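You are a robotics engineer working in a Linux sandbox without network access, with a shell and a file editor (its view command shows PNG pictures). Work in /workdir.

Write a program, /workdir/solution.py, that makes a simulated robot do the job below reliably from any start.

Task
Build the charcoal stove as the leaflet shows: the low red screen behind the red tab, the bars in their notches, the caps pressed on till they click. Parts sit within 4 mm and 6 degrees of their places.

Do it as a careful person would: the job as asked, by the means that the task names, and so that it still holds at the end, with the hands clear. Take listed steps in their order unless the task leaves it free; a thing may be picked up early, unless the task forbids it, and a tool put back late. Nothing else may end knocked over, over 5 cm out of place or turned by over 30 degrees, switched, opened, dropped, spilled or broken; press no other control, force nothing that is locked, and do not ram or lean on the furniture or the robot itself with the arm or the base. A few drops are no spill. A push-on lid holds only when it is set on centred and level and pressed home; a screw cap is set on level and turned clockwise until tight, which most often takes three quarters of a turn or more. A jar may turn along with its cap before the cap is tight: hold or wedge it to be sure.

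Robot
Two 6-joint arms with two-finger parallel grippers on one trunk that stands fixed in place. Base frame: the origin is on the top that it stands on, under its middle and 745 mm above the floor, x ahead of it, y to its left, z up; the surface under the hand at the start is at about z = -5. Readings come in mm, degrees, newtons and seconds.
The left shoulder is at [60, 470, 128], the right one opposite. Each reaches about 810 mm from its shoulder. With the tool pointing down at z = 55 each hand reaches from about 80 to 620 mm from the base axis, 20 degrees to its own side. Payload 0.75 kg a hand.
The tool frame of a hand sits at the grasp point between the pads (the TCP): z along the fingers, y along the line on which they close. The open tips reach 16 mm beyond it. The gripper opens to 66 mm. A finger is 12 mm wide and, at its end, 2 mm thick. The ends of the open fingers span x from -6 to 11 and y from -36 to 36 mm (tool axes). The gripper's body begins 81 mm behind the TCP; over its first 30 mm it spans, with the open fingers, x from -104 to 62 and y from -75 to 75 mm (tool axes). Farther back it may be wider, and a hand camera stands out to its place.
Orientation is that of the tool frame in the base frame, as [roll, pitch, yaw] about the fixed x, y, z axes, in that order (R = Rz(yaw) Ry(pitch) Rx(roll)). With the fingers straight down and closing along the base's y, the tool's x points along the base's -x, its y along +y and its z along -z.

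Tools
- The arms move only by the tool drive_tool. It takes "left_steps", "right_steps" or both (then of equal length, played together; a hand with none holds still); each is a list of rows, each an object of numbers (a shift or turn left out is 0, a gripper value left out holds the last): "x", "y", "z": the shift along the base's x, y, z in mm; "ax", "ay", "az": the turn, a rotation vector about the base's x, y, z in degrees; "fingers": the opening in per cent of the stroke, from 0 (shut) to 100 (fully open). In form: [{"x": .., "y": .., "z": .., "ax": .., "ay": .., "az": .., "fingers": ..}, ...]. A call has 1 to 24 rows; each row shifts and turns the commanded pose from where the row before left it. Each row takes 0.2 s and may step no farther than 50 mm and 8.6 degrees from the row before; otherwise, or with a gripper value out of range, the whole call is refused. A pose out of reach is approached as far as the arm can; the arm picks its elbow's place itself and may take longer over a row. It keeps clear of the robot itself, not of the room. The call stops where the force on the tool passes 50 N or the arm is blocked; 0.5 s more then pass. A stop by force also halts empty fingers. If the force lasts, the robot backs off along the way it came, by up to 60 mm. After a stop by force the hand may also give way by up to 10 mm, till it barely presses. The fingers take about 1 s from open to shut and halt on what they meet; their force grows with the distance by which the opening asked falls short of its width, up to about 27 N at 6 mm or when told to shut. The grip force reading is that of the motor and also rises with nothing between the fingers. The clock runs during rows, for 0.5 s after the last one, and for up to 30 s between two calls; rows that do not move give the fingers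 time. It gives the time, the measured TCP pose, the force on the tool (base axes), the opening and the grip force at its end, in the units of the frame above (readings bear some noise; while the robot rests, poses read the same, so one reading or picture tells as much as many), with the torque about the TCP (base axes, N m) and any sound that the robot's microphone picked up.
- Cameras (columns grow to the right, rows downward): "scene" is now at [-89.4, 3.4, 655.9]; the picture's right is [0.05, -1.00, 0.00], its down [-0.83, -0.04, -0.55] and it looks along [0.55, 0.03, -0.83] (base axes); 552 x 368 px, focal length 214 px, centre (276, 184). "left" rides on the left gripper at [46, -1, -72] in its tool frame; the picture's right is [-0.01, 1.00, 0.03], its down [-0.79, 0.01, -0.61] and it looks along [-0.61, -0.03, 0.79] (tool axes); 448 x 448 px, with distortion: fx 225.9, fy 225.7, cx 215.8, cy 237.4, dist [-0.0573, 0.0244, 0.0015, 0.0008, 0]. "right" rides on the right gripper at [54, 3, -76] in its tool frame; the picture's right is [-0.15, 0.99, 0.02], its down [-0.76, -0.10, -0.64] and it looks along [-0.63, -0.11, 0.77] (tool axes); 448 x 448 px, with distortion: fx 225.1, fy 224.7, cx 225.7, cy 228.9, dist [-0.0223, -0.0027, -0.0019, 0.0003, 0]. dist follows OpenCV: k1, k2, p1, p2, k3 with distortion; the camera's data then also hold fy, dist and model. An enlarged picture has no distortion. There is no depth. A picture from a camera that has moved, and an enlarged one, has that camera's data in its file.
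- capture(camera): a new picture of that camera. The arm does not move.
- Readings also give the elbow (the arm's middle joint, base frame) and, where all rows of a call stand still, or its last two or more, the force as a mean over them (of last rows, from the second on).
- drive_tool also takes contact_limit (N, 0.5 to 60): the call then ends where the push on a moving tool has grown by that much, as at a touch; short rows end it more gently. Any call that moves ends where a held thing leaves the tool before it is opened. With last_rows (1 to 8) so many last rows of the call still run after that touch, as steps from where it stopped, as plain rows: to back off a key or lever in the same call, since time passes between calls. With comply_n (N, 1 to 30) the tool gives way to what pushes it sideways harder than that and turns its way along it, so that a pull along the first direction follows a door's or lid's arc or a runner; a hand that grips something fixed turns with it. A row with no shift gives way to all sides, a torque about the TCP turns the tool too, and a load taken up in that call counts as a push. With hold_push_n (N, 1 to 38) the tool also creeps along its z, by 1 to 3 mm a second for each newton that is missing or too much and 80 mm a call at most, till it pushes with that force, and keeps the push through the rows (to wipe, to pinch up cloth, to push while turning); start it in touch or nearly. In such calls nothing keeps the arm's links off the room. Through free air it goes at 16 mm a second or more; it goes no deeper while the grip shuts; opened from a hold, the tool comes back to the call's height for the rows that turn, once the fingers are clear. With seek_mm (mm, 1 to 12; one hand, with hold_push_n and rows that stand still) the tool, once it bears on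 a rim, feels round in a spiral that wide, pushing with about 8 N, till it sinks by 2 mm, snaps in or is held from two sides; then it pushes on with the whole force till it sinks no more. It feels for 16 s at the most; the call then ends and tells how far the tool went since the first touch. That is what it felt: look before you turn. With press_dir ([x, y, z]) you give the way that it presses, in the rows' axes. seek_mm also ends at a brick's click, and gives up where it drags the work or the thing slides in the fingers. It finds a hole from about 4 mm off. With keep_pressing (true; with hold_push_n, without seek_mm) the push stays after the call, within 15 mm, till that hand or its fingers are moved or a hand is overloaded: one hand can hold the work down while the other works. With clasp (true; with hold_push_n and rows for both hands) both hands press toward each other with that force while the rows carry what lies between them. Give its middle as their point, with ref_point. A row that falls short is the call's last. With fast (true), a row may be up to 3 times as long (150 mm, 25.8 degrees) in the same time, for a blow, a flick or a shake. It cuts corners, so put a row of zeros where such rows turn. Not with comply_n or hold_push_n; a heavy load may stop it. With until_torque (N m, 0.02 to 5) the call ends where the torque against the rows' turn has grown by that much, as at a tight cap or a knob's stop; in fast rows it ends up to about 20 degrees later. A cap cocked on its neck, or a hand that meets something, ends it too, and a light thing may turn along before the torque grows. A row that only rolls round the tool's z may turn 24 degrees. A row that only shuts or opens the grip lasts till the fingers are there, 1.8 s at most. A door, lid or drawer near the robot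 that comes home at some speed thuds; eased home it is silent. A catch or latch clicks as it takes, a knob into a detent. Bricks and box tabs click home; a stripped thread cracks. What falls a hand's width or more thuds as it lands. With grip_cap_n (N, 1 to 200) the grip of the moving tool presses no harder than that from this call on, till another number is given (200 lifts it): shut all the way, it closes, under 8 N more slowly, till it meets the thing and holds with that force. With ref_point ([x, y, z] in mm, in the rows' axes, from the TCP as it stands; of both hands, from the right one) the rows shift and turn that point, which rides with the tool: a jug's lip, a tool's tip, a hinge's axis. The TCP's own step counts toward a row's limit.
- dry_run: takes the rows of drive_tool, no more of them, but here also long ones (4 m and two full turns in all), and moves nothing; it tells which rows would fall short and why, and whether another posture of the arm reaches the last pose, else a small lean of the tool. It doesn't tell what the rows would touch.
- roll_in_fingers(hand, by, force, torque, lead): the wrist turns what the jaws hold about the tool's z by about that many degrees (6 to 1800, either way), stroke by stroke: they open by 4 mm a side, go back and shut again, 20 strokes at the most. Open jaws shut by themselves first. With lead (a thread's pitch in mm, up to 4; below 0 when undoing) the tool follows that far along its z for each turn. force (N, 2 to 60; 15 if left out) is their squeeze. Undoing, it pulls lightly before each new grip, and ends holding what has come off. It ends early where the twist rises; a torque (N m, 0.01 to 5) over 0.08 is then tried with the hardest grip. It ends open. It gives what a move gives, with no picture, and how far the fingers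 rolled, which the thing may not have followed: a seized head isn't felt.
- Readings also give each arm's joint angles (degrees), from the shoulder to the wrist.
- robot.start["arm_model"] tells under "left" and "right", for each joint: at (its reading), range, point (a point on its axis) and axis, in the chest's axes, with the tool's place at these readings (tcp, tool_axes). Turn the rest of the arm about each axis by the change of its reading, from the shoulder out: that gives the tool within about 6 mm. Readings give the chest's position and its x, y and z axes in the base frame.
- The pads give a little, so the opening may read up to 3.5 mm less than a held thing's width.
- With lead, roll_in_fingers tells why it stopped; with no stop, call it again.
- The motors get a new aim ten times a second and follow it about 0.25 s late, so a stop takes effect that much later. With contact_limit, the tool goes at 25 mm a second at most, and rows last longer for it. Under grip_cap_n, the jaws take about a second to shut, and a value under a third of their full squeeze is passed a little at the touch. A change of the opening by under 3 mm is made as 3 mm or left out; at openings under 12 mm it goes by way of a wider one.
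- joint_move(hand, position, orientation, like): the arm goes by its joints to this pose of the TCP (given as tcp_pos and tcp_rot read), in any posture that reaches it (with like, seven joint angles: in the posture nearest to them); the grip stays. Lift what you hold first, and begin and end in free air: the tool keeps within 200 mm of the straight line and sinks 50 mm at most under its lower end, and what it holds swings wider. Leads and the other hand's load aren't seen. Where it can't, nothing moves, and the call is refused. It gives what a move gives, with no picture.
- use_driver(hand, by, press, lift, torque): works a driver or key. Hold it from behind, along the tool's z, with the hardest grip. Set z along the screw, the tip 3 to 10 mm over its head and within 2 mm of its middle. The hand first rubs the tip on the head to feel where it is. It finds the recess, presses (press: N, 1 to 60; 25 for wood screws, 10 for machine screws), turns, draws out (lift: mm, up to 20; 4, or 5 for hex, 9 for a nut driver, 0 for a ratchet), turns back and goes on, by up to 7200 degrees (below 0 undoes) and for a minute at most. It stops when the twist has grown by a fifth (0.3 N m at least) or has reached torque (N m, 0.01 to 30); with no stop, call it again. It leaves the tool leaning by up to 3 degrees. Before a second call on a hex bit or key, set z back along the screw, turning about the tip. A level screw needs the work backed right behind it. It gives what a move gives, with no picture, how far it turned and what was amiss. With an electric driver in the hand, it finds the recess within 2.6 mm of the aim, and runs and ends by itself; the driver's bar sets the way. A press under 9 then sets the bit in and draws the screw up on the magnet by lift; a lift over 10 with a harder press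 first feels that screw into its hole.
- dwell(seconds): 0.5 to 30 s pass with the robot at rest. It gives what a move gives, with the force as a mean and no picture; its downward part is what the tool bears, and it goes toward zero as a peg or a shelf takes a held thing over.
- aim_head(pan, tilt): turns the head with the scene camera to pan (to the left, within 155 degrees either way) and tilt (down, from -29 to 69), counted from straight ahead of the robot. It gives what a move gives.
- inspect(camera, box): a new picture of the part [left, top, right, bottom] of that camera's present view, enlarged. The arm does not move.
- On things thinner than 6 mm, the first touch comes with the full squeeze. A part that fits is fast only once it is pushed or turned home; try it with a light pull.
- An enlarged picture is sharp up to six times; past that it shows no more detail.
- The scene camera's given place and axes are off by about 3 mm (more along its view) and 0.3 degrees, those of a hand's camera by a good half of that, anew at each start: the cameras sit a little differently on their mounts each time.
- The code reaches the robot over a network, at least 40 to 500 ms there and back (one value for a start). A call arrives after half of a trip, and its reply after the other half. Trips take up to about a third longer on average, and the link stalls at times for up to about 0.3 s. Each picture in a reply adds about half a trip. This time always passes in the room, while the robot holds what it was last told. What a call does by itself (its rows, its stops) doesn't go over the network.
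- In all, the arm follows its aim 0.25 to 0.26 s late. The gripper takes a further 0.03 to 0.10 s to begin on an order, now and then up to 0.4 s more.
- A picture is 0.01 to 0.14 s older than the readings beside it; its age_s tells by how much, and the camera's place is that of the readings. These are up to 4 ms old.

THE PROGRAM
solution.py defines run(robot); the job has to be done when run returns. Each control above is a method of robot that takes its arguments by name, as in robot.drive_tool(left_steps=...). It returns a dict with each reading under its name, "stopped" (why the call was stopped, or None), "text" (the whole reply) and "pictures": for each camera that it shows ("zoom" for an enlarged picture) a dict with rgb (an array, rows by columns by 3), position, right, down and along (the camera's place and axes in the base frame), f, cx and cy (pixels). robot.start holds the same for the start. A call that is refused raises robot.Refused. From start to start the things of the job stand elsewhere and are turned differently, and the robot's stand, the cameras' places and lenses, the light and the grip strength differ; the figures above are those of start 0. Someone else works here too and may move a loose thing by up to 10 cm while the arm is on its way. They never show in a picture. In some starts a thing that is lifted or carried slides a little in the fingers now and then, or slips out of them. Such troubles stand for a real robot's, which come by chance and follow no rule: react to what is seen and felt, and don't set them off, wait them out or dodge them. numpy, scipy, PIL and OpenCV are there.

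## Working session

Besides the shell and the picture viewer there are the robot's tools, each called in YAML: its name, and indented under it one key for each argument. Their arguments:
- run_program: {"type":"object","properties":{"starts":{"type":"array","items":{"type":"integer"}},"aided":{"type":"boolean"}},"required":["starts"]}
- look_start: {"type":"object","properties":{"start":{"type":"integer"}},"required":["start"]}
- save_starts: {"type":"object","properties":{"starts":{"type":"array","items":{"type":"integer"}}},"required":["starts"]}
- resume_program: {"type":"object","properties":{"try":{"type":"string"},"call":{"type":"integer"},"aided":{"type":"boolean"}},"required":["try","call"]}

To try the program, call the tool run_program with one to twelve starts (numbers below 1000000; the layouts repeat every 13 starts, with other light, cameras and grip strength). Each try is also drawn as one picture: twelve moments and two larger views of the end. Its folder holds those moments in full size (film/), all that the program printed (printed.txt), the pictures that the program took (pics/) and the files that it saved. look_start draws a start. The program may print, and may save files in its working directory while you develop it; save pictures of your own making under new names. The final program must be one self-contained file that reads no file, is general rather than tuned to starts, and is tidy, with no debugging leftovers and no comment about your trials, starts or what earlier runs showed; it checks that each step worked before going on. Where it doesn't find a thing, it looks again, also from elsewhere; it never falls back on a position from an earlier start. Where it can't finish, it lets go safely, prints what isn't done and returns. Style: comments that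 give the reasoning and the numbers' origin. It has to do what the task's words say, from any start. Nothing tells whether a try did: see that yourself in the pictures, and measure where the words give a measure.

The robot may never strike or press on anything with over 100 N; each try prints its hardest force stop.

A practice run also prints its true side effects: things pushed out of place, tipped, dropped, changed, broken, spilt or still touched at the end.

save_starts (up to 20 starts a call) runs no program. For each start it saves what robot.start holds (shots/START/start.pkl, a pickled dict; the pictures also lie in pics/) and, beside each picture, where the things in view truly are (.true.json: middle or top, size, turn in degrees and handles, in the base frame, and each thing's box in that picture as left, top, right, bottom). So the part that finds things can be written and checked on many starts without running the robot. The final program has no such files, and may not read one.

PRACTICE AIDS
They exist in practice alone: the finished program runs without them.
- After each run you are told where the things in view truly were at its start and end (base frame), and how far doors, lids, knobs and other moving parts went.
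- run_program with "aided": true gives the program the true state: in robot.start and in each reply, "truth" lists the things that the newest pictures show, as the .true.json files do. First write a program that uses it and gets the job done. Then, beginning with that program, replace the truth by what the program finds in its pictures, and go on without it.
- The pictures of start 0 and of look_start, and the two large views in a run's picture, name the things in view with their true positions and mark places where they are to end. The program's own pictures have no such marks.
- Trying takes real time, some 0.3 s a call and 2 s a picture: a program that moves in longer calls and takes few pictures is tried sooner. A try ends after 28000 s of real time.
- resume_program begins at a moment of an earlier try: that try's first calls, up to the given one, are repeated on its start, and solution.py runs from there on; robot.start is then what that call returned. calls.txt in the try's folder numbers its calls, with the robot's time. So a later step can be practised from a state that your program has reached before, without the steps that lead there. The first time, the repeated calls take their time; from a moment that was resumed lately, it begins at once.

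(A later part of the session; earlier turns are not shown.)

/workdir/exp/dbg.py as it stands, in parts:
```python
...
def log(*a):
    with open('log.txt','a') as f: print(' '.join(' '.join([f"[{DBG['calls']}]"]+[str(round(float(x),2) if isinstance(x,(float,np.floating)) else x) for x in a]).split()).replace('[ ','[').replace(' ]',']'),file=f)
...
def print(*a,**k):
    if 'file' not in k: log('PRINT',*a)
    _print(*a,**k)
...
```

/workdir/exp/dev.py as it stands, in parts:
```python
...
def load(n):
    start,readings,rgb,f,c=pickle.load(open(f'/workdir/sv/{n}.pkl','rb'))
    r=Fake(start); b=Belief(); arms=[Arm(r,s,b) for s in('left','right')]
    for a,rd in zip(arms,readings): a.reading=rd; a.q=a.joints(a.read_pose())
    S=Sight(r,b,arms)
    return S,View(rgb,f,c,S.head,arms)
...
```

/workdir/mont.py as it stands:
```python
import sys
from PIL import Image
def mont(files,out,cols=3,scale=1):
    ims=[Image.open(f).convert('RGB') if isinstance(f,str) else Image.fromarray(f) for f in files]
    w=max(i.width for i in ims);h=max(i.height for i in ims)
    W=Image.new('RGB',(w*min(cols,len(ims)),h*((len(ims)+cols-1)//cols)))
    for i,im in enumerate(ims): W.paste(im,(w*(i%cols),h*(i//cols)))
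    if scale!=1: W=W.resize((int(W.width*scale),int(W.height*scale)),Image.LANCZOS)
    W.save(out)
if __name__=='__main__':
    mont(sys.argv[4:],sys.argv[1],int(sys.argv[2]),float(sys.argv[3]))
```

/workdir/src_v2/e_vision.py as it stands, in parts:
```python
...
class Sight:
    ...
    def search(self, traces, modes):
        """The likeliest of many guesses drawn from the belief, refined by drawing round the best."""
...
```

View /tmp/m.png

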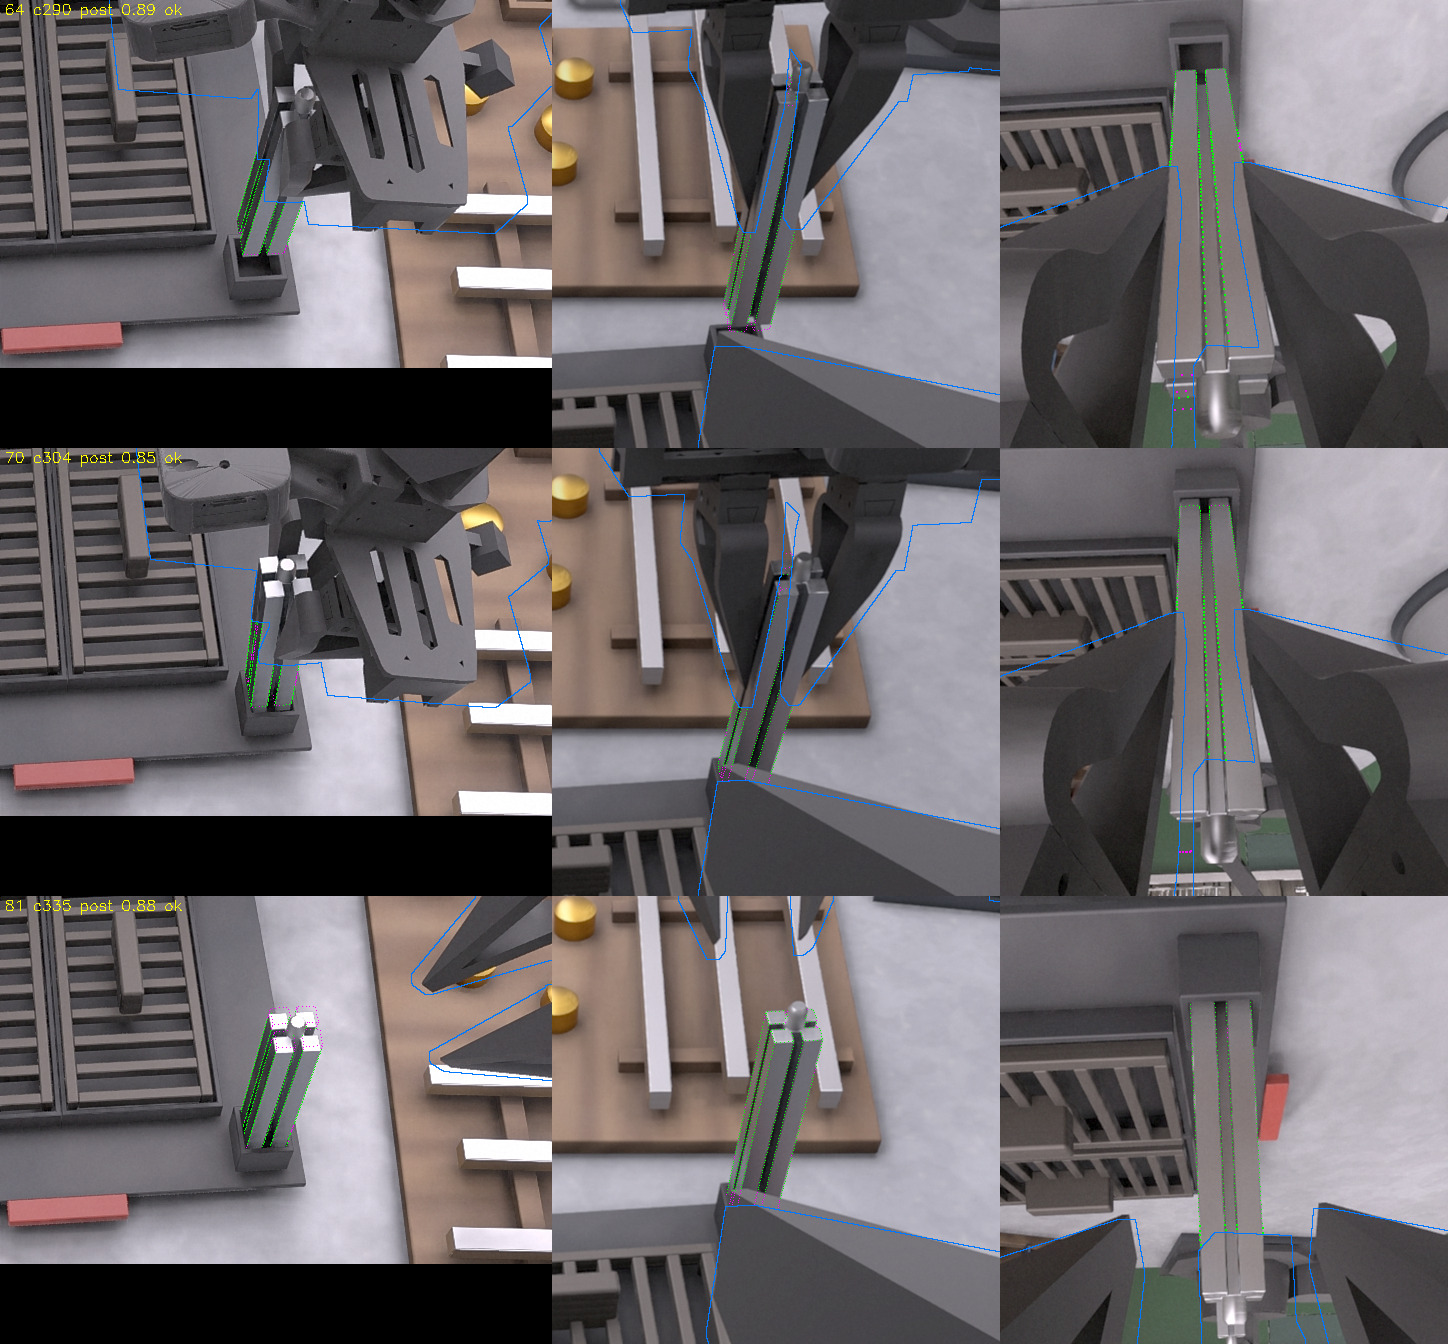

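```bash
cd /workdir && python3 - <<'E'
import pickle,numpy as np
mv=pickle.load(open('runs/024_start20/moves.pkl','rb'))
last=None
for c,k,r in mv:
    if 276<c<338:
        v=(r['left_tcp_pos'],r['left_tcp_rot'])
        if v!=last: print(c,list(k)[0][:5],v)
        last=v
E
sed -n 352,413p runs/024_start20/log.txt | grep -v "fit#.*base" | cut -c1-175 | tail -38
```

```text
277 left_ ([276.5, 360.6, 374.4], [-173.3, -67.1, -79.7])
278 left_ ([276.5, 360.7, 374.4], [-173.3, -67.1, -79.7])
[425] mv lT n=2 [0.4 -0.3 -8.4] err [-0.2 0.3 0.7] [0.2 -0.1 -0.] F [1. -1. 3.] w 1.7
[427] mv l n=5 [-0.3 -0.6 49.5] err [-0. 1.4 -0.9] [0.1 0. -0.1] F [1. -2. -6.] w 19.5
[430] fit#105 notched screen scene+left+right q=0.93 zz=0.8
[430] placed 0.93 [0. 0.5 1.4 -0. 0.4 1.] False est-true [1.8 3. 2.7] yaw 0.7 tilt 0.2/0
[430] plan right notched screen -> right notched screen right [198. 67. 33.] 110 [0. 0. 73.] 22 1.73
[432] mv l n=24 [81.5 301.7 219.5] err [-0.5 -0.9 -1.] [0.1 -0.3 0.1] F [5. 1. 4.] w 19.5
[434] mv r n=23 [-69.1 404.6 -214.2] err [-0.1 -0.5 -1.2] [0.1 -0. -0.1] F [-4. -11. -3.] w 66.0
[435] fit#106 notched screen right q=0.96 zz=0.8
[435] seen [0.3 -0.2 0.3 -0. 0. -0.1] est-true [1.8 2.3 1.8] yaw 0.6 tilt 0.1/0
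[437] mv r n=4 [-3.1 11.6 -29.9] err [-1.8 0.8 0.4] [-0.1 -0. -0.] F [1. -0. 4.] w 19.8
[438] mv r n=3 [-0.2 6.5 -18.9] err [0.5 -0.5 -1.4] [-0.2 0.1 -0.4] F [-0. -1. 3.] w 19.8
[439] grip 1.7 2.04 33.1 [-0.3 0.7 1.5 -0. 0. 0.1]
[440] mv rT n=16 [-0. -0. 126.1] err [1.8 -0.5 -1.7] [-0.2 -0.2 0.2] F [-6. -15. -10.] w 1.7
[442] mv r n=27 [117.7 -66.9 -5.2] err [0. -1. 0.1] [-0.1 0.1 0.] F [8. 19. 2.] w 1.7
[445] fit#108 notched screen scene+left+right q=0.83 zz=5.9
[445] inhand [-3.5 0.3 5.1 0.2 0.1 0.1] [0.2 0.2 0.4 0.1 0.1 0.2] misfit [0.9 -1.1 125.1 0.9 -1. 126.] est-true [1.8 3.7 8.1] yaw -0.3 tilt 0.3/0
[446] mv r n=3 [-1.1 0.5 -18.3] err [-0.4 -1.1 1.3] [-0.1 0.2 -0.1] F [7. 16. 0.] w 1.7
[447] mv rT n=7 [0.4 1.1 -18.2] err [-0.1 0.4 0.4] [-0. 0.3 -0.] F [8. 17. 2.] w 1.7
[450] fit#110 notched screen scene+left+right q=0.78 zz=2.1
[450] inhand [0.1 -0.1 -0.2 0.2 -0.1 0.1] [0.2 0.2 0.3 0.1 0.1 0.2] misfit [-0.3 -0.1 90.3 -0.3 0.1 90.9] est-true [1.6 3.6 8.2] yaw -0.4 tilt 0.1/0
[451] mv rT n=6 [0.1 -0.3 -28.1] err [1.1 0.2 -0.6] [-0.3 0.1 0.2] F [0. 2. 0.] w 1.7
[454] fit#112 notched screen scene+left+right q=0.82 zz=3.8
[454] inhand [-0.1 -0.2 -0. 0.5 -0. 0.2] [0.2 0.2 0.3 0.1 0.1 0.2] misfit [1.2 -0.9 61.7 1.4 -1.4 62.] est-true [2. 2.9 8.4] yaw -0.2 tilt 0.6/0
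[455] mv rT n=6 [-1.1 0.3 -28.] err [0.5 -1.4 -1.9] [-0.4 -0.2 0.1] F [0. 2. 1.] w 1.7
[458] fit#114 notched screen scene+left+right q=0.83 zz=0.6
[458] inhand [0.2 -0.1 0.4 0.1 0. 0.1] [0.3 0.2 0.3 0.1 0.1 0.2] misfit [0.5 -1.9 32.3 0.7 -2.5 32.1] est-true [2.2 2.6 7.8] yaw -0.1 tilt 0.5/1
[459] mv rT n=6 [-0.3 1.6 -24.2] err [0.5 -0.4 -0.7] [-0.1 -0.2 0.1] F [1. 2. 4.] w 1.7
[462] fit#116 notched screen scene+left+right q=0.85 zz=0.4
[462] inhand [-0.1 -0. 0. 0.2 0.1 0.] [0.3 0.2 0.3 0.1 0.2 0.2] misfit [1.1 -0.7 7.5 1.1 -0.8 7.1] est-true [2.7 2.9 7.9] yaw -0.3 tilt 0.3/1
[463] mv rT n=3 [-0.8 0.4 -8.3] err [1.1 1. 7.6] [0.2 -0.9 0.3] F [-2. 2. 14.] w 1.7
[464] mv rP4 n=1 [-1. -1. -7.6] err [1. 1. 7.6] [0.4 -1.1 0.3] F [-2. -0. 14.] w 1.7
[465] mv rP8 n=1 [-1. -0.9 -7.6] err [1. 0.9 7.6] [0.4 -1.1 0.3] F [-4. -1. 17.] w 1.7
[466] mv rP0 n=1 [-1. -0.7 -7.6] err [1. 0.7 7.6] [0.3 -1. 0.3] F [-3. -4. 10.] w 1.7
[468] mv r n=5 [-19.7 -6.6 48.9] err [-1. 1.7 -1.4] [-0.2 -0.3 0.2] F [1. 3. -5.] w 19.5
[471] fit#117 notched screen scene+left+right q=0.84 zz=3.0
[471] placed 0.84 [1. -0.9 6.4 0.9 -0.6 7.2] False est-true [1.9 2.9 8.4] yaw 0.6 tilt 0.2/1
[473] mv r n=5 [-19.9 -6.4 48.8] err [1.5 0.9 -0.3] [-0.2 -0.3 0.2] F [2. 1. -7.] w 19.5
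[473] PRINT Setback: the notched screen does not sit right
```

```bash
cd /workdir && python3 mont.py /tmp/m.png 1 1 runs/024_start20/dbg/107.jpg runs/024_start20/dbg/108.jpg runs/024_start20/dbg/117.jpg
```

```text
(no output)
```

View /tmp/m.png

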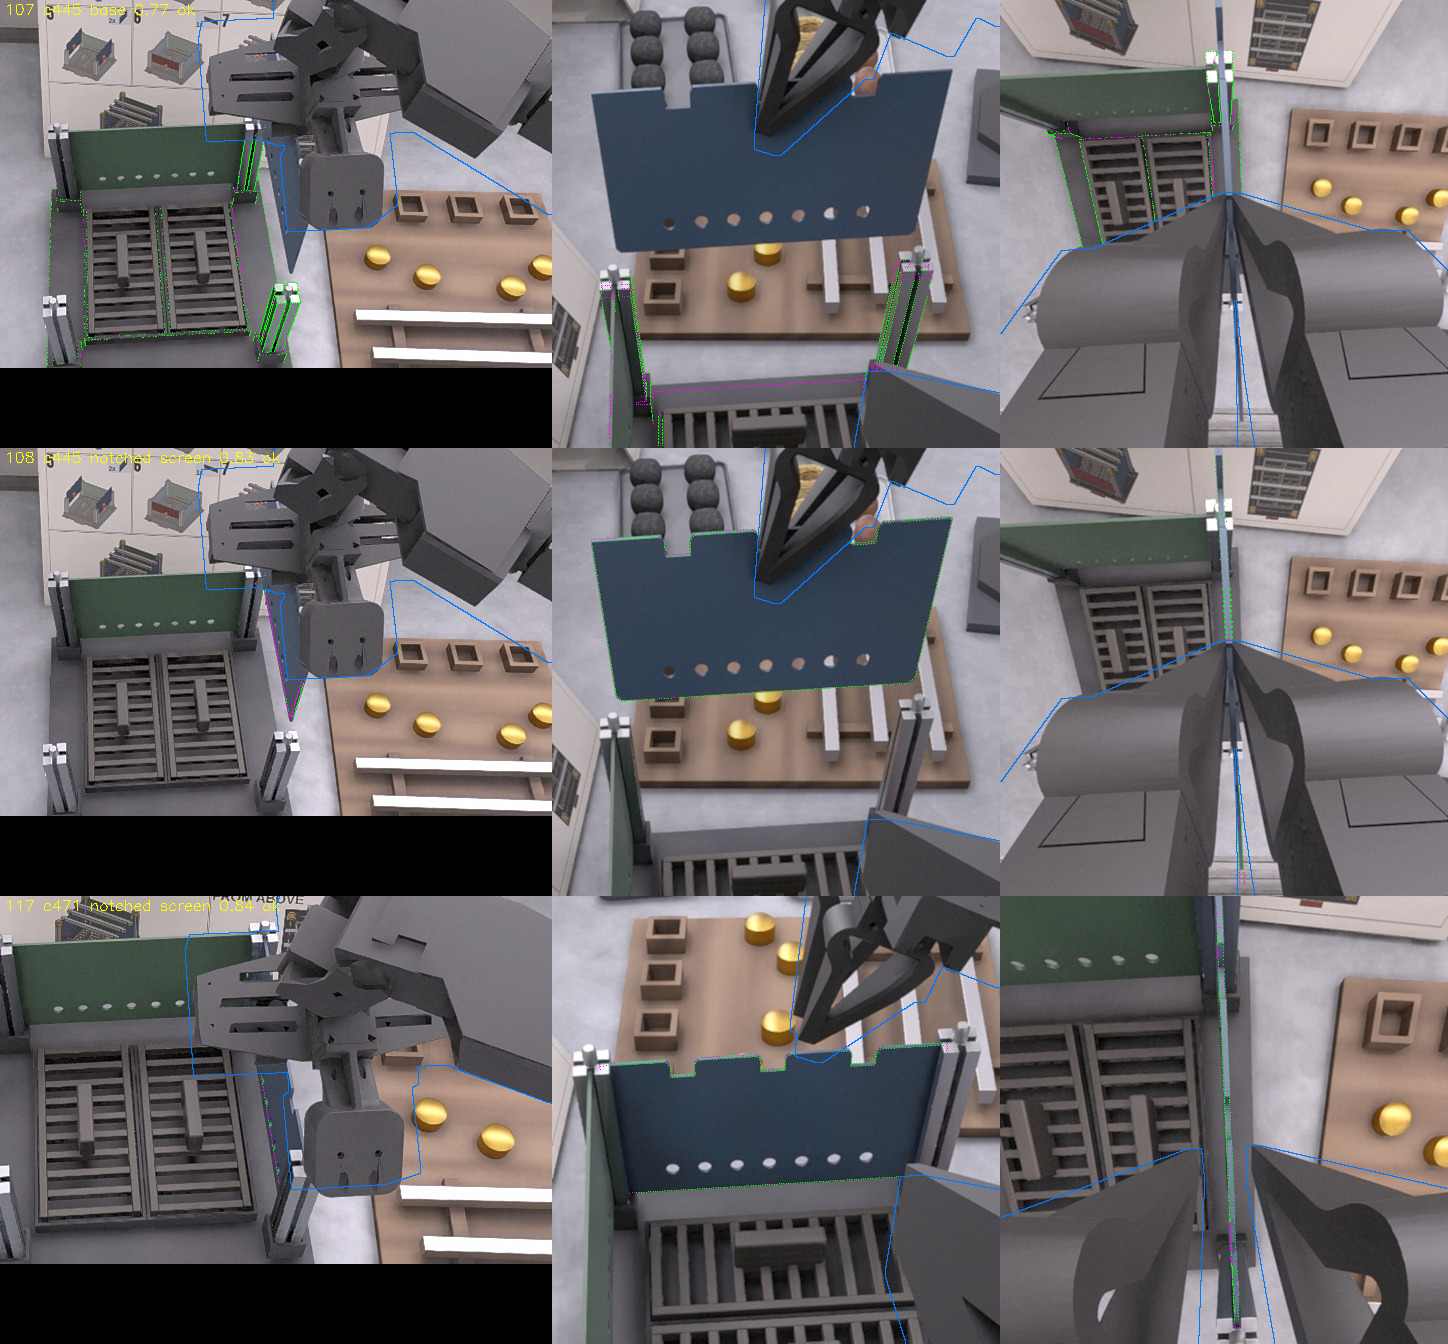

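```bash
cd /workdir && grep -v "stock \(post\|cap\|bar\|low\|notch\|tall\)\| mv \|calib" runs/024_start21/log.txt | sed -n '/CHECKPOINT/,$p' | head -16 | cut -c1-150; echo; grep "bar\|seen\|PRINT" runs/024_start25/log.txt | awk -F'[][]' '$2>465 && $2<800' | grep -v "inhand\|fit#.*scene" | cut -c1-150 | head -48
```

```text
[66] CHECKPOINT prep
[89] time 189.4 191.49 24.87
[89] stock grate [306.1 286.4 -1.7] 5777 0.9 0.0 est-true [-3.9 1.4 -0.1] yaw 0.2 tilt 0.0/0
[89] stock grate [274.9 466.1 -1.7] 6507 0.83 0.0 est-true [-4. 1.1 -0.1] yaw -0.2 tilt 0.0/0
[89] plan right grate -> right grate left [306. 286. -2.] 0 [0 0 29] 0 0.22
[91] fit#18 grate left q=0.55 zz=7.3
[91] seen [-4.9 0.1 -0. -0.1 -0.2 -0.1] est-true [64.1 6.1 -0.1] yaw 0.1 tilt 0.2/0
[95] grip 0.0 12.41 18.1 [0.1 0.6 1.1 0.1 0.2 0.1]
[97] PRINT Setback: the fingers missed the grate
[120] time 222.5 223.35 29.62
[120] stock grate [301.3 286.1 -1.7] 5864 0.45 0.0 est-true [64.2 6.1 -0.1] yaw 0.1 tilt 0.2/0
[120] stock grate [275. 466.2 -1.7] 6498 0.86 0.0 est-true [-4. 1.2 -0.1] yaw -0.2 tilt 0.0/0
[120] plan right grate -> right grate left [301. 286. -2.] 0 [0 0 29] -12 0.22
[123] fit#19 grate left q=0.56 zz=0.2
[123] seen [-0.4 0.1 -0.1 -0. 0.1 -0.] est-true [63.9 6.2 -0.1] yaw 0.1 tilt 0.1/0
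[127] grip 0.0 12.41 18.3 [-0.3 0.9 0.1 -0. 0.1 0.1]

[468] fit#115 bar left q=0.47 zz=12.3 FAIL
[470] PRINT Setback: the bar is not where it was
[493] stock bar [194.4 -171.9 15.] 1599 0.73 0.75 est-true [-13. -1.9 -1.4] yaw 0.0 tilt 7.0/0
[493] stock bar [256.2 -178. 14.5] 1618 0.78 0.96 est-true [0.2 -2. -1.8] yaw 0.5 tilt 0.2/0
[493] stock bar [299.4 -162.5 15.5] 1438 0.98 0.0 est-true [-0. -2.5 -0.9] yaw 0.3 tilt 3.9/0
[493] plan back bar -> way station right [256. -178. 15.] 4 [0. 0. 6.] 0 0.31
[496] fit#116 bar right q=0.99 zz=0.5
[496] seen [1. 0.8 0.1 0. -0.1 -0.] est-true [-0.4 -0.9 -1.8] yaw 0.5 tilt 0.3/0
[518] plan back bar -> back bar left [117. 1. -1.] 0 [0. 0. 6.] 0 3.39
[524] fit#122 bar left q=1.00 zz=6.7
[524] seen [-1.3 -0.2 -1.1 -0.7 0.4 0.] est-true [-0.7 -3.6 -1.8] yaw -0.2 tilt 0.8/0
[547] plan middle bar -> way station right [299. -163. 15.] 4 [0. 0. 6.] 0 0.31
[553] fit#128 bar right q=0.99 zz=0.5
[553] seen [0.5 0.8 -0.1 0. -0.1 -0.1] est-true [-0.8 -1.9 -1.2] yaw 0.2 tilt 3.9/0
[575] plan middle bar -> middle bar left [119. -1. -1.] 0 [0. 0. 6.] 0 0.45
[582] fit#134 bar left q=0.97 zz=11.8
[582] seen [-1.5 0.1 -1.3 -1.1 0.6 0.] est-true [-0.9 -4.4 -2.2] yaw 0.1 tilt 1.2/0
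[604] plan front bar -> way station right [194. -172. 15.] 4 [0. 0. 6.] 0 0.32
[610] fit#140 bar right q=0.55 zz=0.3
[610] seen [0.2 0.2 -0.1 -0. -0.1 -0.] est-true [-13.1 -1.7 -1.8] yaw -0.0 tilt 7.0/0
[617] PRINT Setback: the fingers do not get round the bar
[640] stock bar [195.9 -155.3 16.9] 1466 0.42 0.72 est-true [-13.3 7.6 0.5] yaw -0.3 tilt 8.2/0
[640] stock bar [436.1 87.5 116.] 1596 0.92 0.0 est-true [-0.9 -1.5 -0.4] yaw -0.1 tilt 0.1/0
[640] stock bar [388.9 91.3 115.9] 1570 0.9 0.0 est-true [-1.2 -1.7 -0.5] yaw 0.1 tilt 0.1/0
[640] plan front bar -> way station right [196. -155. 17.] 2 [0. 0. 6.] 0 0.82
[643] fit#141 bar right q=0.54 zz=0.0
[643] seen [-0.1 -0. -0. 0. 0. -0.] est-true [-13.3 7.5 0.5] yaw -0.3 tilt 8.2/0
[650] PRINT Setback: the fingers do not get round the bar
[673] stock bar [197.9 -154.7 16.6] 1555 0.23 0.71 est-true [-13.2 1.3 0.2] yaw 0.2 tilt 8.7/0
[673] stock bar [436. 87.6 115.9] 1598 0.93 0.0 est-true [-1. -1.4 -0.5] yaw -0.1 tilt 0.1/0
[673] stock bar [388.8 91.3 115.9] 1579 0.89 0.0 est-true [-1.2 -1.7 -0.5] yaw 0.1 tilt 0.1/0
[673] plan front bar -> way station right [198. -155. 17.] 2 [0. 0. 6.] 0 1.32
[676] fit#142 bar right q=0.49 zz=0.2 FAIL
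[678] PRINT Setback: the bar is not where it was
[701] stock bar [198.1 -154.7 16.3] 1603 0.7 0.7 est-true [-13.1 1.2 -0.2] yaw 0.3 tilt 8.1/0
[701] stock bar [436.1 87.6 115.8] 1601 0.93 0.0 est-true [-0.9 -1.4 -0.5] yaw -0.1 tilt 0.1/0
[701] stock bar [388.9 91.2 115.7] 1572 0.89 0.0 est-true [-1.1 -1.8 -0.7] yaw 0.1 tilt 0.1/0
[701] plan front bar -> front bar left [198. -155. 16.] 2 [0. 0. 7.5] 30 5.11
[704] fit#143 bar left q=0.66 zz=3.2
[704] seen [-0.9 0.2 -0.1 1.8 0.1 0.1] est-true [-13.2 0.3 -0.2] yaw 0.3 tilt 9.9/0
[711] PRINT Setback: the fingers do not get round the bar
[734] stock bar [198.9 -154.7 16.4] 1418 0.59 0.69 est-true [-12.3 4.2 -0.] yaw 0.3 tilt 8.6/0
[734] stock bar [436.2 87.7 115.8] 1613 0.91 0.0 est-true [-0.9 -1.3 -0.6] yaw -0.1 tilt 0.1/0
[734] stock bar [389. 91.2 115.7] 1567 0.88 0.0 est-true [-1. -1.8 -0.7] yaw 0.1 tilt 0.1/0
[734] plan front bar -> way station right [199. -155. 16.] 2 [0. 0. 6.] 0 1.82
[737] fit#144 bar right q=0.49 zz=0.1 FAIL
[739] PRINT Setback: the bar is not where it was
[762] stock bar [198.8 -155.8 16.5] 1625 0.68 0.68 est-true [-12.4 3.2 0.1] yaw 0.3 tilt 8.3/0
```

```bash
cd /workdir && n=$(grep -n "STOP" runs/024_start14/log.txt | head -1 | cut -d: -f1); sed -n "$((n-9)),\$p" runs/024_start14/log.txt | grep -v "stock \(post\|grate\|bar\|low\|notch\|tall\)" | awk -F'[][]' '$2<780 || $2>840' | grep -v "fit#.*FAIL" | cut -c1-160 | head -60
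```

```text
[687] placed 0.97 [-0. -1.5 -0.3 -0.1 -1.6 -0.1] True est-true [-1.7 1.9 -0.3] yaw -29.9 tilt 0.7/1
[687] plan front left cap -> way station right [275. -241. 3.] 2 [0 0 8] 0 0.01
[688] mv r n=20 [-179.5 -244.3 -133.3] err [2. 0.5 2.9] [-0. 0.3 0.1] F [1. 2. 4.] w 0.0
[690] fit#162 cap right q=0.99 zz=2.7
[690] seen [0.1 -0.2 0.5 -0. -0. -0.2] est-true [-1.9 1.3 -0.5] yaw 42.8 tilt 0.0/0
[692] mv r n=3 [-1.6 0.3 -14.3] err [0.6 0.3 0.4] [-0.4 -0.1 0.2] F [1. -1. 3.] w 42.9
[693] mv r n=3 [-0.6 -0.3 -20.4] err [0.5 1. 0.1] [-0.1 -0.2 0.] F [1. 0. 4.] w 42.9
[694] grip 25.7 26.38 22.2 [0.9 1. 0. -0. 0.2 -0.2]
[695] mv rT n=3 [0. -0. 18.] err [-0.6 -0.5 -0.5] [-0. -0. 0.1] F [1. 1. -6.] w 25.7
[696] STOP 1080.0 stopped in row 6 (right hand): the held thing left the tool; the commanded pose is now the measured one
[698] mv r n=3 [0.1 -0.2 34.1] err [-1.3 -1.4 -1.2] [-0.1 0.3 -0.1] F [0. 2. -6.] w 41.9
[698] PRINT Setback: stopped in row 6 (right hand): the held thing left the tool; the commanded pose is now the measured one
[699] mv r n=18 [3.5 -143.9 258.3] err [-0.2 1.3 0.2] [-0.3 -0.4 0.5] F [3. 0. -1.] w 41.9
[720] time 1089.2 1157.71 109.85
[720] stock cap [275.6 -216.3 62.3] 401 0.03 0.0 est-true [-2.4 22.7 57.9] yaw -31.3 tilt 0.3/0
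[720] stock cap [448.5 207.2 133.2] 242 0.82 0.0 est-true [-2.5 1.2 -0.2] yaw 34.0 tilt 0.0/0
[720] stock cap [294.8 -306.2 2.9] 266 0.93 0.0 est-true [16.8 -67.2 -1.5] yaw 41.9 tilt 0.5/0
[720] stock cap [459.3 3.7 133.2] 392 0.83 0.0 est-true [-1.7 2.7 -0.2] yaw -30.0 tilt 0.1/1
[720] hunted cap [276.4 -236.2 3.1] [0. -0. 1.] est-true [-1.6 2.4 -1.3] yaw -26.8 tilt 2.7/0
[720] plan front bar -> front bar left [301. 109. 121.] 0 [0. 0. 6.] 0 0.0
[722] mv l n=24 [40.2 -254.4 -214.5] err [-0.3 -1. 1.1] [-0.5 -0.7 -0.1] F [-5. 7. -2.] w 65.9
[723] fit#163 bar left q=1.00 zz=2.8
[723] seen [-1.1 0.2 0.4 0.6 -0. 0.] est-true [-1.5 2. 0.1] yaw -0.3 tilt 1.7/0
[725] mv l n=3 [0.2 2.2 -13.9] err [0.3 -0.2 0.2] [-0. 0.1 0.] F [1. -1. 4.] w 25.9
[726] mv l n=3 [0.2 0.3 -20.2] err [1.6 -0.3 -0.5] [0.1 -0.2 0.1] F [1. -0. 4.] w 25.9
[727] grip 11.9 12.17 22.0 [-0.6 1.1 0.8 -0.1 0.1 -0.1]
[728] mv lT n=2 [-0. 0. 16.] err [0.4 -0.7 -2.1] [-0.3 -0.2 -0.1] F [1. -3. -9.] w 11.9
[729] mv l n=4 [0.3 -11.5 15.4] err [1.4 0.3 -1.1] [-0.1 -0.4 -0.2] F [-6. 11. -6.] w 11.9
[732] fit#164 base+notched screen+notched screen scene+left+right q=0.84 zz=20.9
[732] fit#165 bar scene+left+right q=0.95 zz=1.3
[732] inhand [1.4 0.2 0.5 0.7 -0.3 0.] [0.3 0.1 0.3 0.3 0.1 0.2] misfit [1.5 -1.1 29.4 0.9 -1.1 29.2] est-true [-2. 1.8 0.5] yaw -0.1 tilt 1.0/0
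[733] mv l n=2 [-0.9 1.1 -11.1] err [-0.4 0.9 -2.3] [0. 0. -0.] F [1. -2. 1.] w 11.9
[734] mv l n=5 [0.4 -0.9 2.2] err [0.2 0.1 -1.] [0.2 0.2 0.] F [1. -1. 2.] w 11.9
[735] mv lT n=6 [-0.2 -0.1 -16.] err [-0.3 -0.1 -0.1] [0.2 0.2 0.] F [1. -0. 2.] w 11.9
[738] fit#166 base+notched screen+notched screen scene+left+right q=0.87 zz=2.3
[738] fit#167 bar scene+left+right q=0.96 zz=2.1
[738] inhand [-0.2 0. 0. 0.4 0.1 -0.] [0.3 0.1 0.3 0.3 0.1 0.2] misfit [-0.3 0.1 1.3 -0.2 0.1 0.8] est-true [-2.3 1.9 0.3] yaw 0.0 tilt 0.2/1
[739] mv lT n=1 [0.3 -0. -2.] err [-0.2 -1.5 2.] [-0.2 -0.3 -0.1] F [4. -7. 11.] w 11.9
[741] mv l n=3 [0.5 0.2 33.2] err [-0.4 -1.1 -0.1] [-0.2 -0.1 -0.1] F [3. -3. -3.] w 25.9
[744] fit#168 bar scene+left+right q=0.97 zz=1.1
[744] placed 0.97 [-0.3 0.2 1.1 -0.5 0.2 0.9] False est-true [-2.4 2.1 0.2] yaw -0.0 tilt 0.1/0
[744] plan front left cap -> way station right [276. -236. 3.] 2 [0 0 8] -12 0.28
[746] mv l n=24 [-41.6 264.9 215.4] err [-0.3 1. 3.1] [-0.2 -0.5 -0.9] F [5. 1. 5.] w 25.9
[749] mv r n=22 [-9. 119.7 -316.3] err [1.8 0.5 1.2] [0.4 -0.1 -0.4] F [0. 0. 6.] w 65.9
[752] mv r n=3 [-7.2 -3.1 33.6] err [0.5 -0.5 -1.2] [0.3 -0. -0.2] F [1. -0. -7.] w 41.9
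[752] PRINT Setback: the cap is not where it was
[754] mv r n=19 [14.1 -117.8 282.1] err [-1.8 0.7 0.4] [-0.1 0. 0.8] F [2. 2. -3.] w 41.9
[775] time 1182.2 1266.19 146.04
[775] stock cap [276.4 -236.2 3.] 274 0.01 0.0 est-true [-28.6 -75.6 -1.4] yaw -27.8 tilt 2.7/0
[775] stock cap [448.5 207.4 133.2] 232 0.87 0.0 est-true [-1.5 1.4 -0.2] yaw 34.0 tilt 0.0/0
[775] stock cap [294.8 -306.2 2.9] 266 0.94 0.0 est-true [-10.2 -145.2 -1.5] yaw 40.9 tilt 0.5/0
[775] stock cap [459.3 3.8 133.] 376 0.89 0.0 est-true [-1.7 1.8 -0.4] yaw -30.0 tilt 0.1/1
[775] hunted cap [355.8 -449.3 23.3] [0.1 -0.1 -1.] est-true [51.9 -289.4 3.9] yaw 27.3 tilt 168.4/0
[775] plan front left cap -> way station right [295. -306. 3.] 2 [0 0 8] 0 0.51
[776] mv r n=17 [19.9 54.1 -317.5] err [1.8 1.1 -0.1] [0.2 -0.3 -0.3] F [1. 0. 4.] w 65.9
[777] fit#170 cap right q=0.99 zz=2.2
[777] seen [0.3 0.6 0.8 -0.4 -0. -0.1] est-true [-10. -144.6 -0.7] yaw 40.8 tilt 0.3/0
[779] mv r n=3 [-1.2 -0. -12.6] err [0.2 0.4 0.1] [0.1 -0. 0.] F [1. 1. 4.] w 41.9
[842] fit#181 cap scene+left+right q=0.96 zz=0.6
[842] placed 0.96 [0.3 -0.4 -0.4 0.1 -0.2 -0.3] True est-true [-204.9 -9.7 -0.5] yaw 3.6 tilt 0.1/0
```

```bash
cd /workdir && python3 - <<'E'
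import re,glob,collections,numpy as np
pick=collections.defaultdict(list); st=collections.defaultdict(list); ih=collections.defaultdict(list); pl=collections.defaultdict(list); nb=[]
for f in glob.glob('runs/024*/log.txt'):
    L=open(f).read().split('CHECKPOINT')[-1].split('\n')
    for i,l in enumerate(L):
        m=re.search(r'fit#\d+ ([a-z ]+) (left|right) q=([\d.]+)',l)
        if m and 'seen' in L[i+1]: pick[m[1]].append(float(m[3]))
        m=re.search(r'fit#\d+ ([a-z +]+) scene\+left\+right q=([\d.]+)',l)
        if m and 'inhand' in L[i+1]: ih[m[1]].append(float(m[2]))
        if m and 'placed' in L[i+1]: pl[m[1]].append(float(m[2]))
        if m and m[1].startswith('base'): nb.append(float(m[2]))
        m=re.search(r'stock ([a-z ]+) \[.*?\] (\d+) ([\d.]+) ([\d.]+)',l)
        if m: st[m[1]].append(max(float(m[3]),float(m[4])))
for n,d in (('pick',pick),('inhand',ih),('placed',pl),('stock',st)):
    for k,v in d.items(): print(n,k,len(v),'med',np.median(v).round(2),sorted(v)[:9])
print(sorted(nb)[:10],np.median(nb))
E
```

```text
pick grate 22 med 0.88 [0.51, 0.52, 0.55, 0.56, 0.83, 0.86, 0.86, 0.86, 0.87]
pick post 56 med 0.95 [0.81, 0.81, 0.82, 0.86, 0.87, 0.89, 0.89, 0.89, 0.89]
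pick tall screen 9 med 0.94 [0.87, 0.92, 0.92, 0.93, 0.94, 0.95, 0.98, 0.99, 0.99]
pick notched screen 22 med 0.94 [0.83, 0.85, 0.88, 0.89, 0.9, 0.92, 0.92, 0.93, 0.93]
pick low screen 9 med 0.98 [0.93, 0.93, 0.94, 0.97, 0.98, 0.99, 1.0, 1.0, 1.0]
pick bar 40 med 0.99 [0.54, 0.55, 0.66, 0.94, 0.96, 0.96, 0.97, 0.98, 0.98]
pick cap 49 med 0.99 [0.91, 0.93, 0.94, 0.95, 0.95, 0.96, 0.97, 0.97, 0.97]
inhand grate 36 med 0.87 [0.8, 0.81, 0.82, 0.84, 0.84, 0.84, 0.84, 0.84, 0.85]
inhand post 120 med 0.9 [0.73, 0.75, 0.78, 0.81, 0.82, 0.82, 0.83, 0.83, 0.84]
inhand tall screen 45 med 0.9 [0.77, 0.79, 0.82, 0.83, 0.83, 0.85, 0.85, 0.85, 0.86]
inhand notched screen 110 med 0.87 [0.78, 0.78, 0.79, 0.79, 0.8, 0.8, 0.8, 0.81, 0.81]
inhand low screen 45 med 0.96 [0.86, 0.87, 0.88, 0.89, 0.89, 0.9, 0.91, 0.91, 0.92]
inhand bar 71 med 0.95 [0.85, 0.85, 0.87, 0.89, 0.89, 0.89, 0.89, 0.9, 0.9]
inhand cap 95 med 0.97 [0.7, 0.73, 0.73, 0.76, 0.77, 0.78, 0.78, 0.78, 0.8]
placed grate 18 med 0.9 [0.87, 0.88, 0.88, 0.88, 0.88, 0.89, 0.89, 0.89, 0.9]
placed post 56 med 0.92 [0.86, 0.86, 0.86, 0.87, 0.87, 0.88, 0.88, 0.88, 0.88]
placed tall screen 9 med 0.92 [0.88, 0.91, 0.91, 0.92, 0.92, 0.94, 0.94, 0.97, 0.98]
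placed notched screen 22 med 0.88 [0.77, 0.82, 0.82, 0.83, 0.83, 0.84, 0.84, 0.84, 0.84]
placed low screen 9 med 0.94 [0.93, 0.93, 0.93, 0.93, 0.94, 0.94, 0.95, 0.98, 1.0]
placed bar 37 med 0.96 [0.85, 0.89, 0.89, 0.9, 0.91, 0.91, 0.92, 0.92, 0.92]
placed cap 48 med 0.97 [0.9, 0.91, 0.92, 0.94, 0.94, 0.94, 0.94, 0.94, 0.94]
stock post 164 med 0.87 [0.65, 0.67, 0.69, 0.73, 0.73, 0.74, 0.74, 0.75, 0.75]
stock cap 164 med 0.92 [0.01, 0.03, 0.71, 0.72, 0.74, 0.75, 0.76, 0.78, 0.78]
stock bar 121 med 0.9 [0.0, 0.58, 0.58, 0.58, 0.59, 0.63, 0.67, 0.68, 0.69]
stock low screen 41 med 0.87 [0.66, 0.67, 0.69, 0.71, 0.73, 0.79, 0.79, 0.79, 0.79]
stock notched screen 82 med 0.85 [0.59, 0.62, 0.63, 0.69, 0.7, 0.71, 0.71, 0.72, 0.72]
stock tall screen 41 med 0.9 [0.61, 0.69, 0.71, 0.81, 0.82, 0.82, 0.83, 0.84, 0.85]
stock grate 82 med 0.86 [0.01, 0.05, 0.45, 0.45, 0.45, 0.66, 0.73, 0.76, 0.78]
[0.14, 0.22, 0.46, 0.48, 0.5, 0.5, 0.56, 0.59, 0.59, 0.6] 0.88
```

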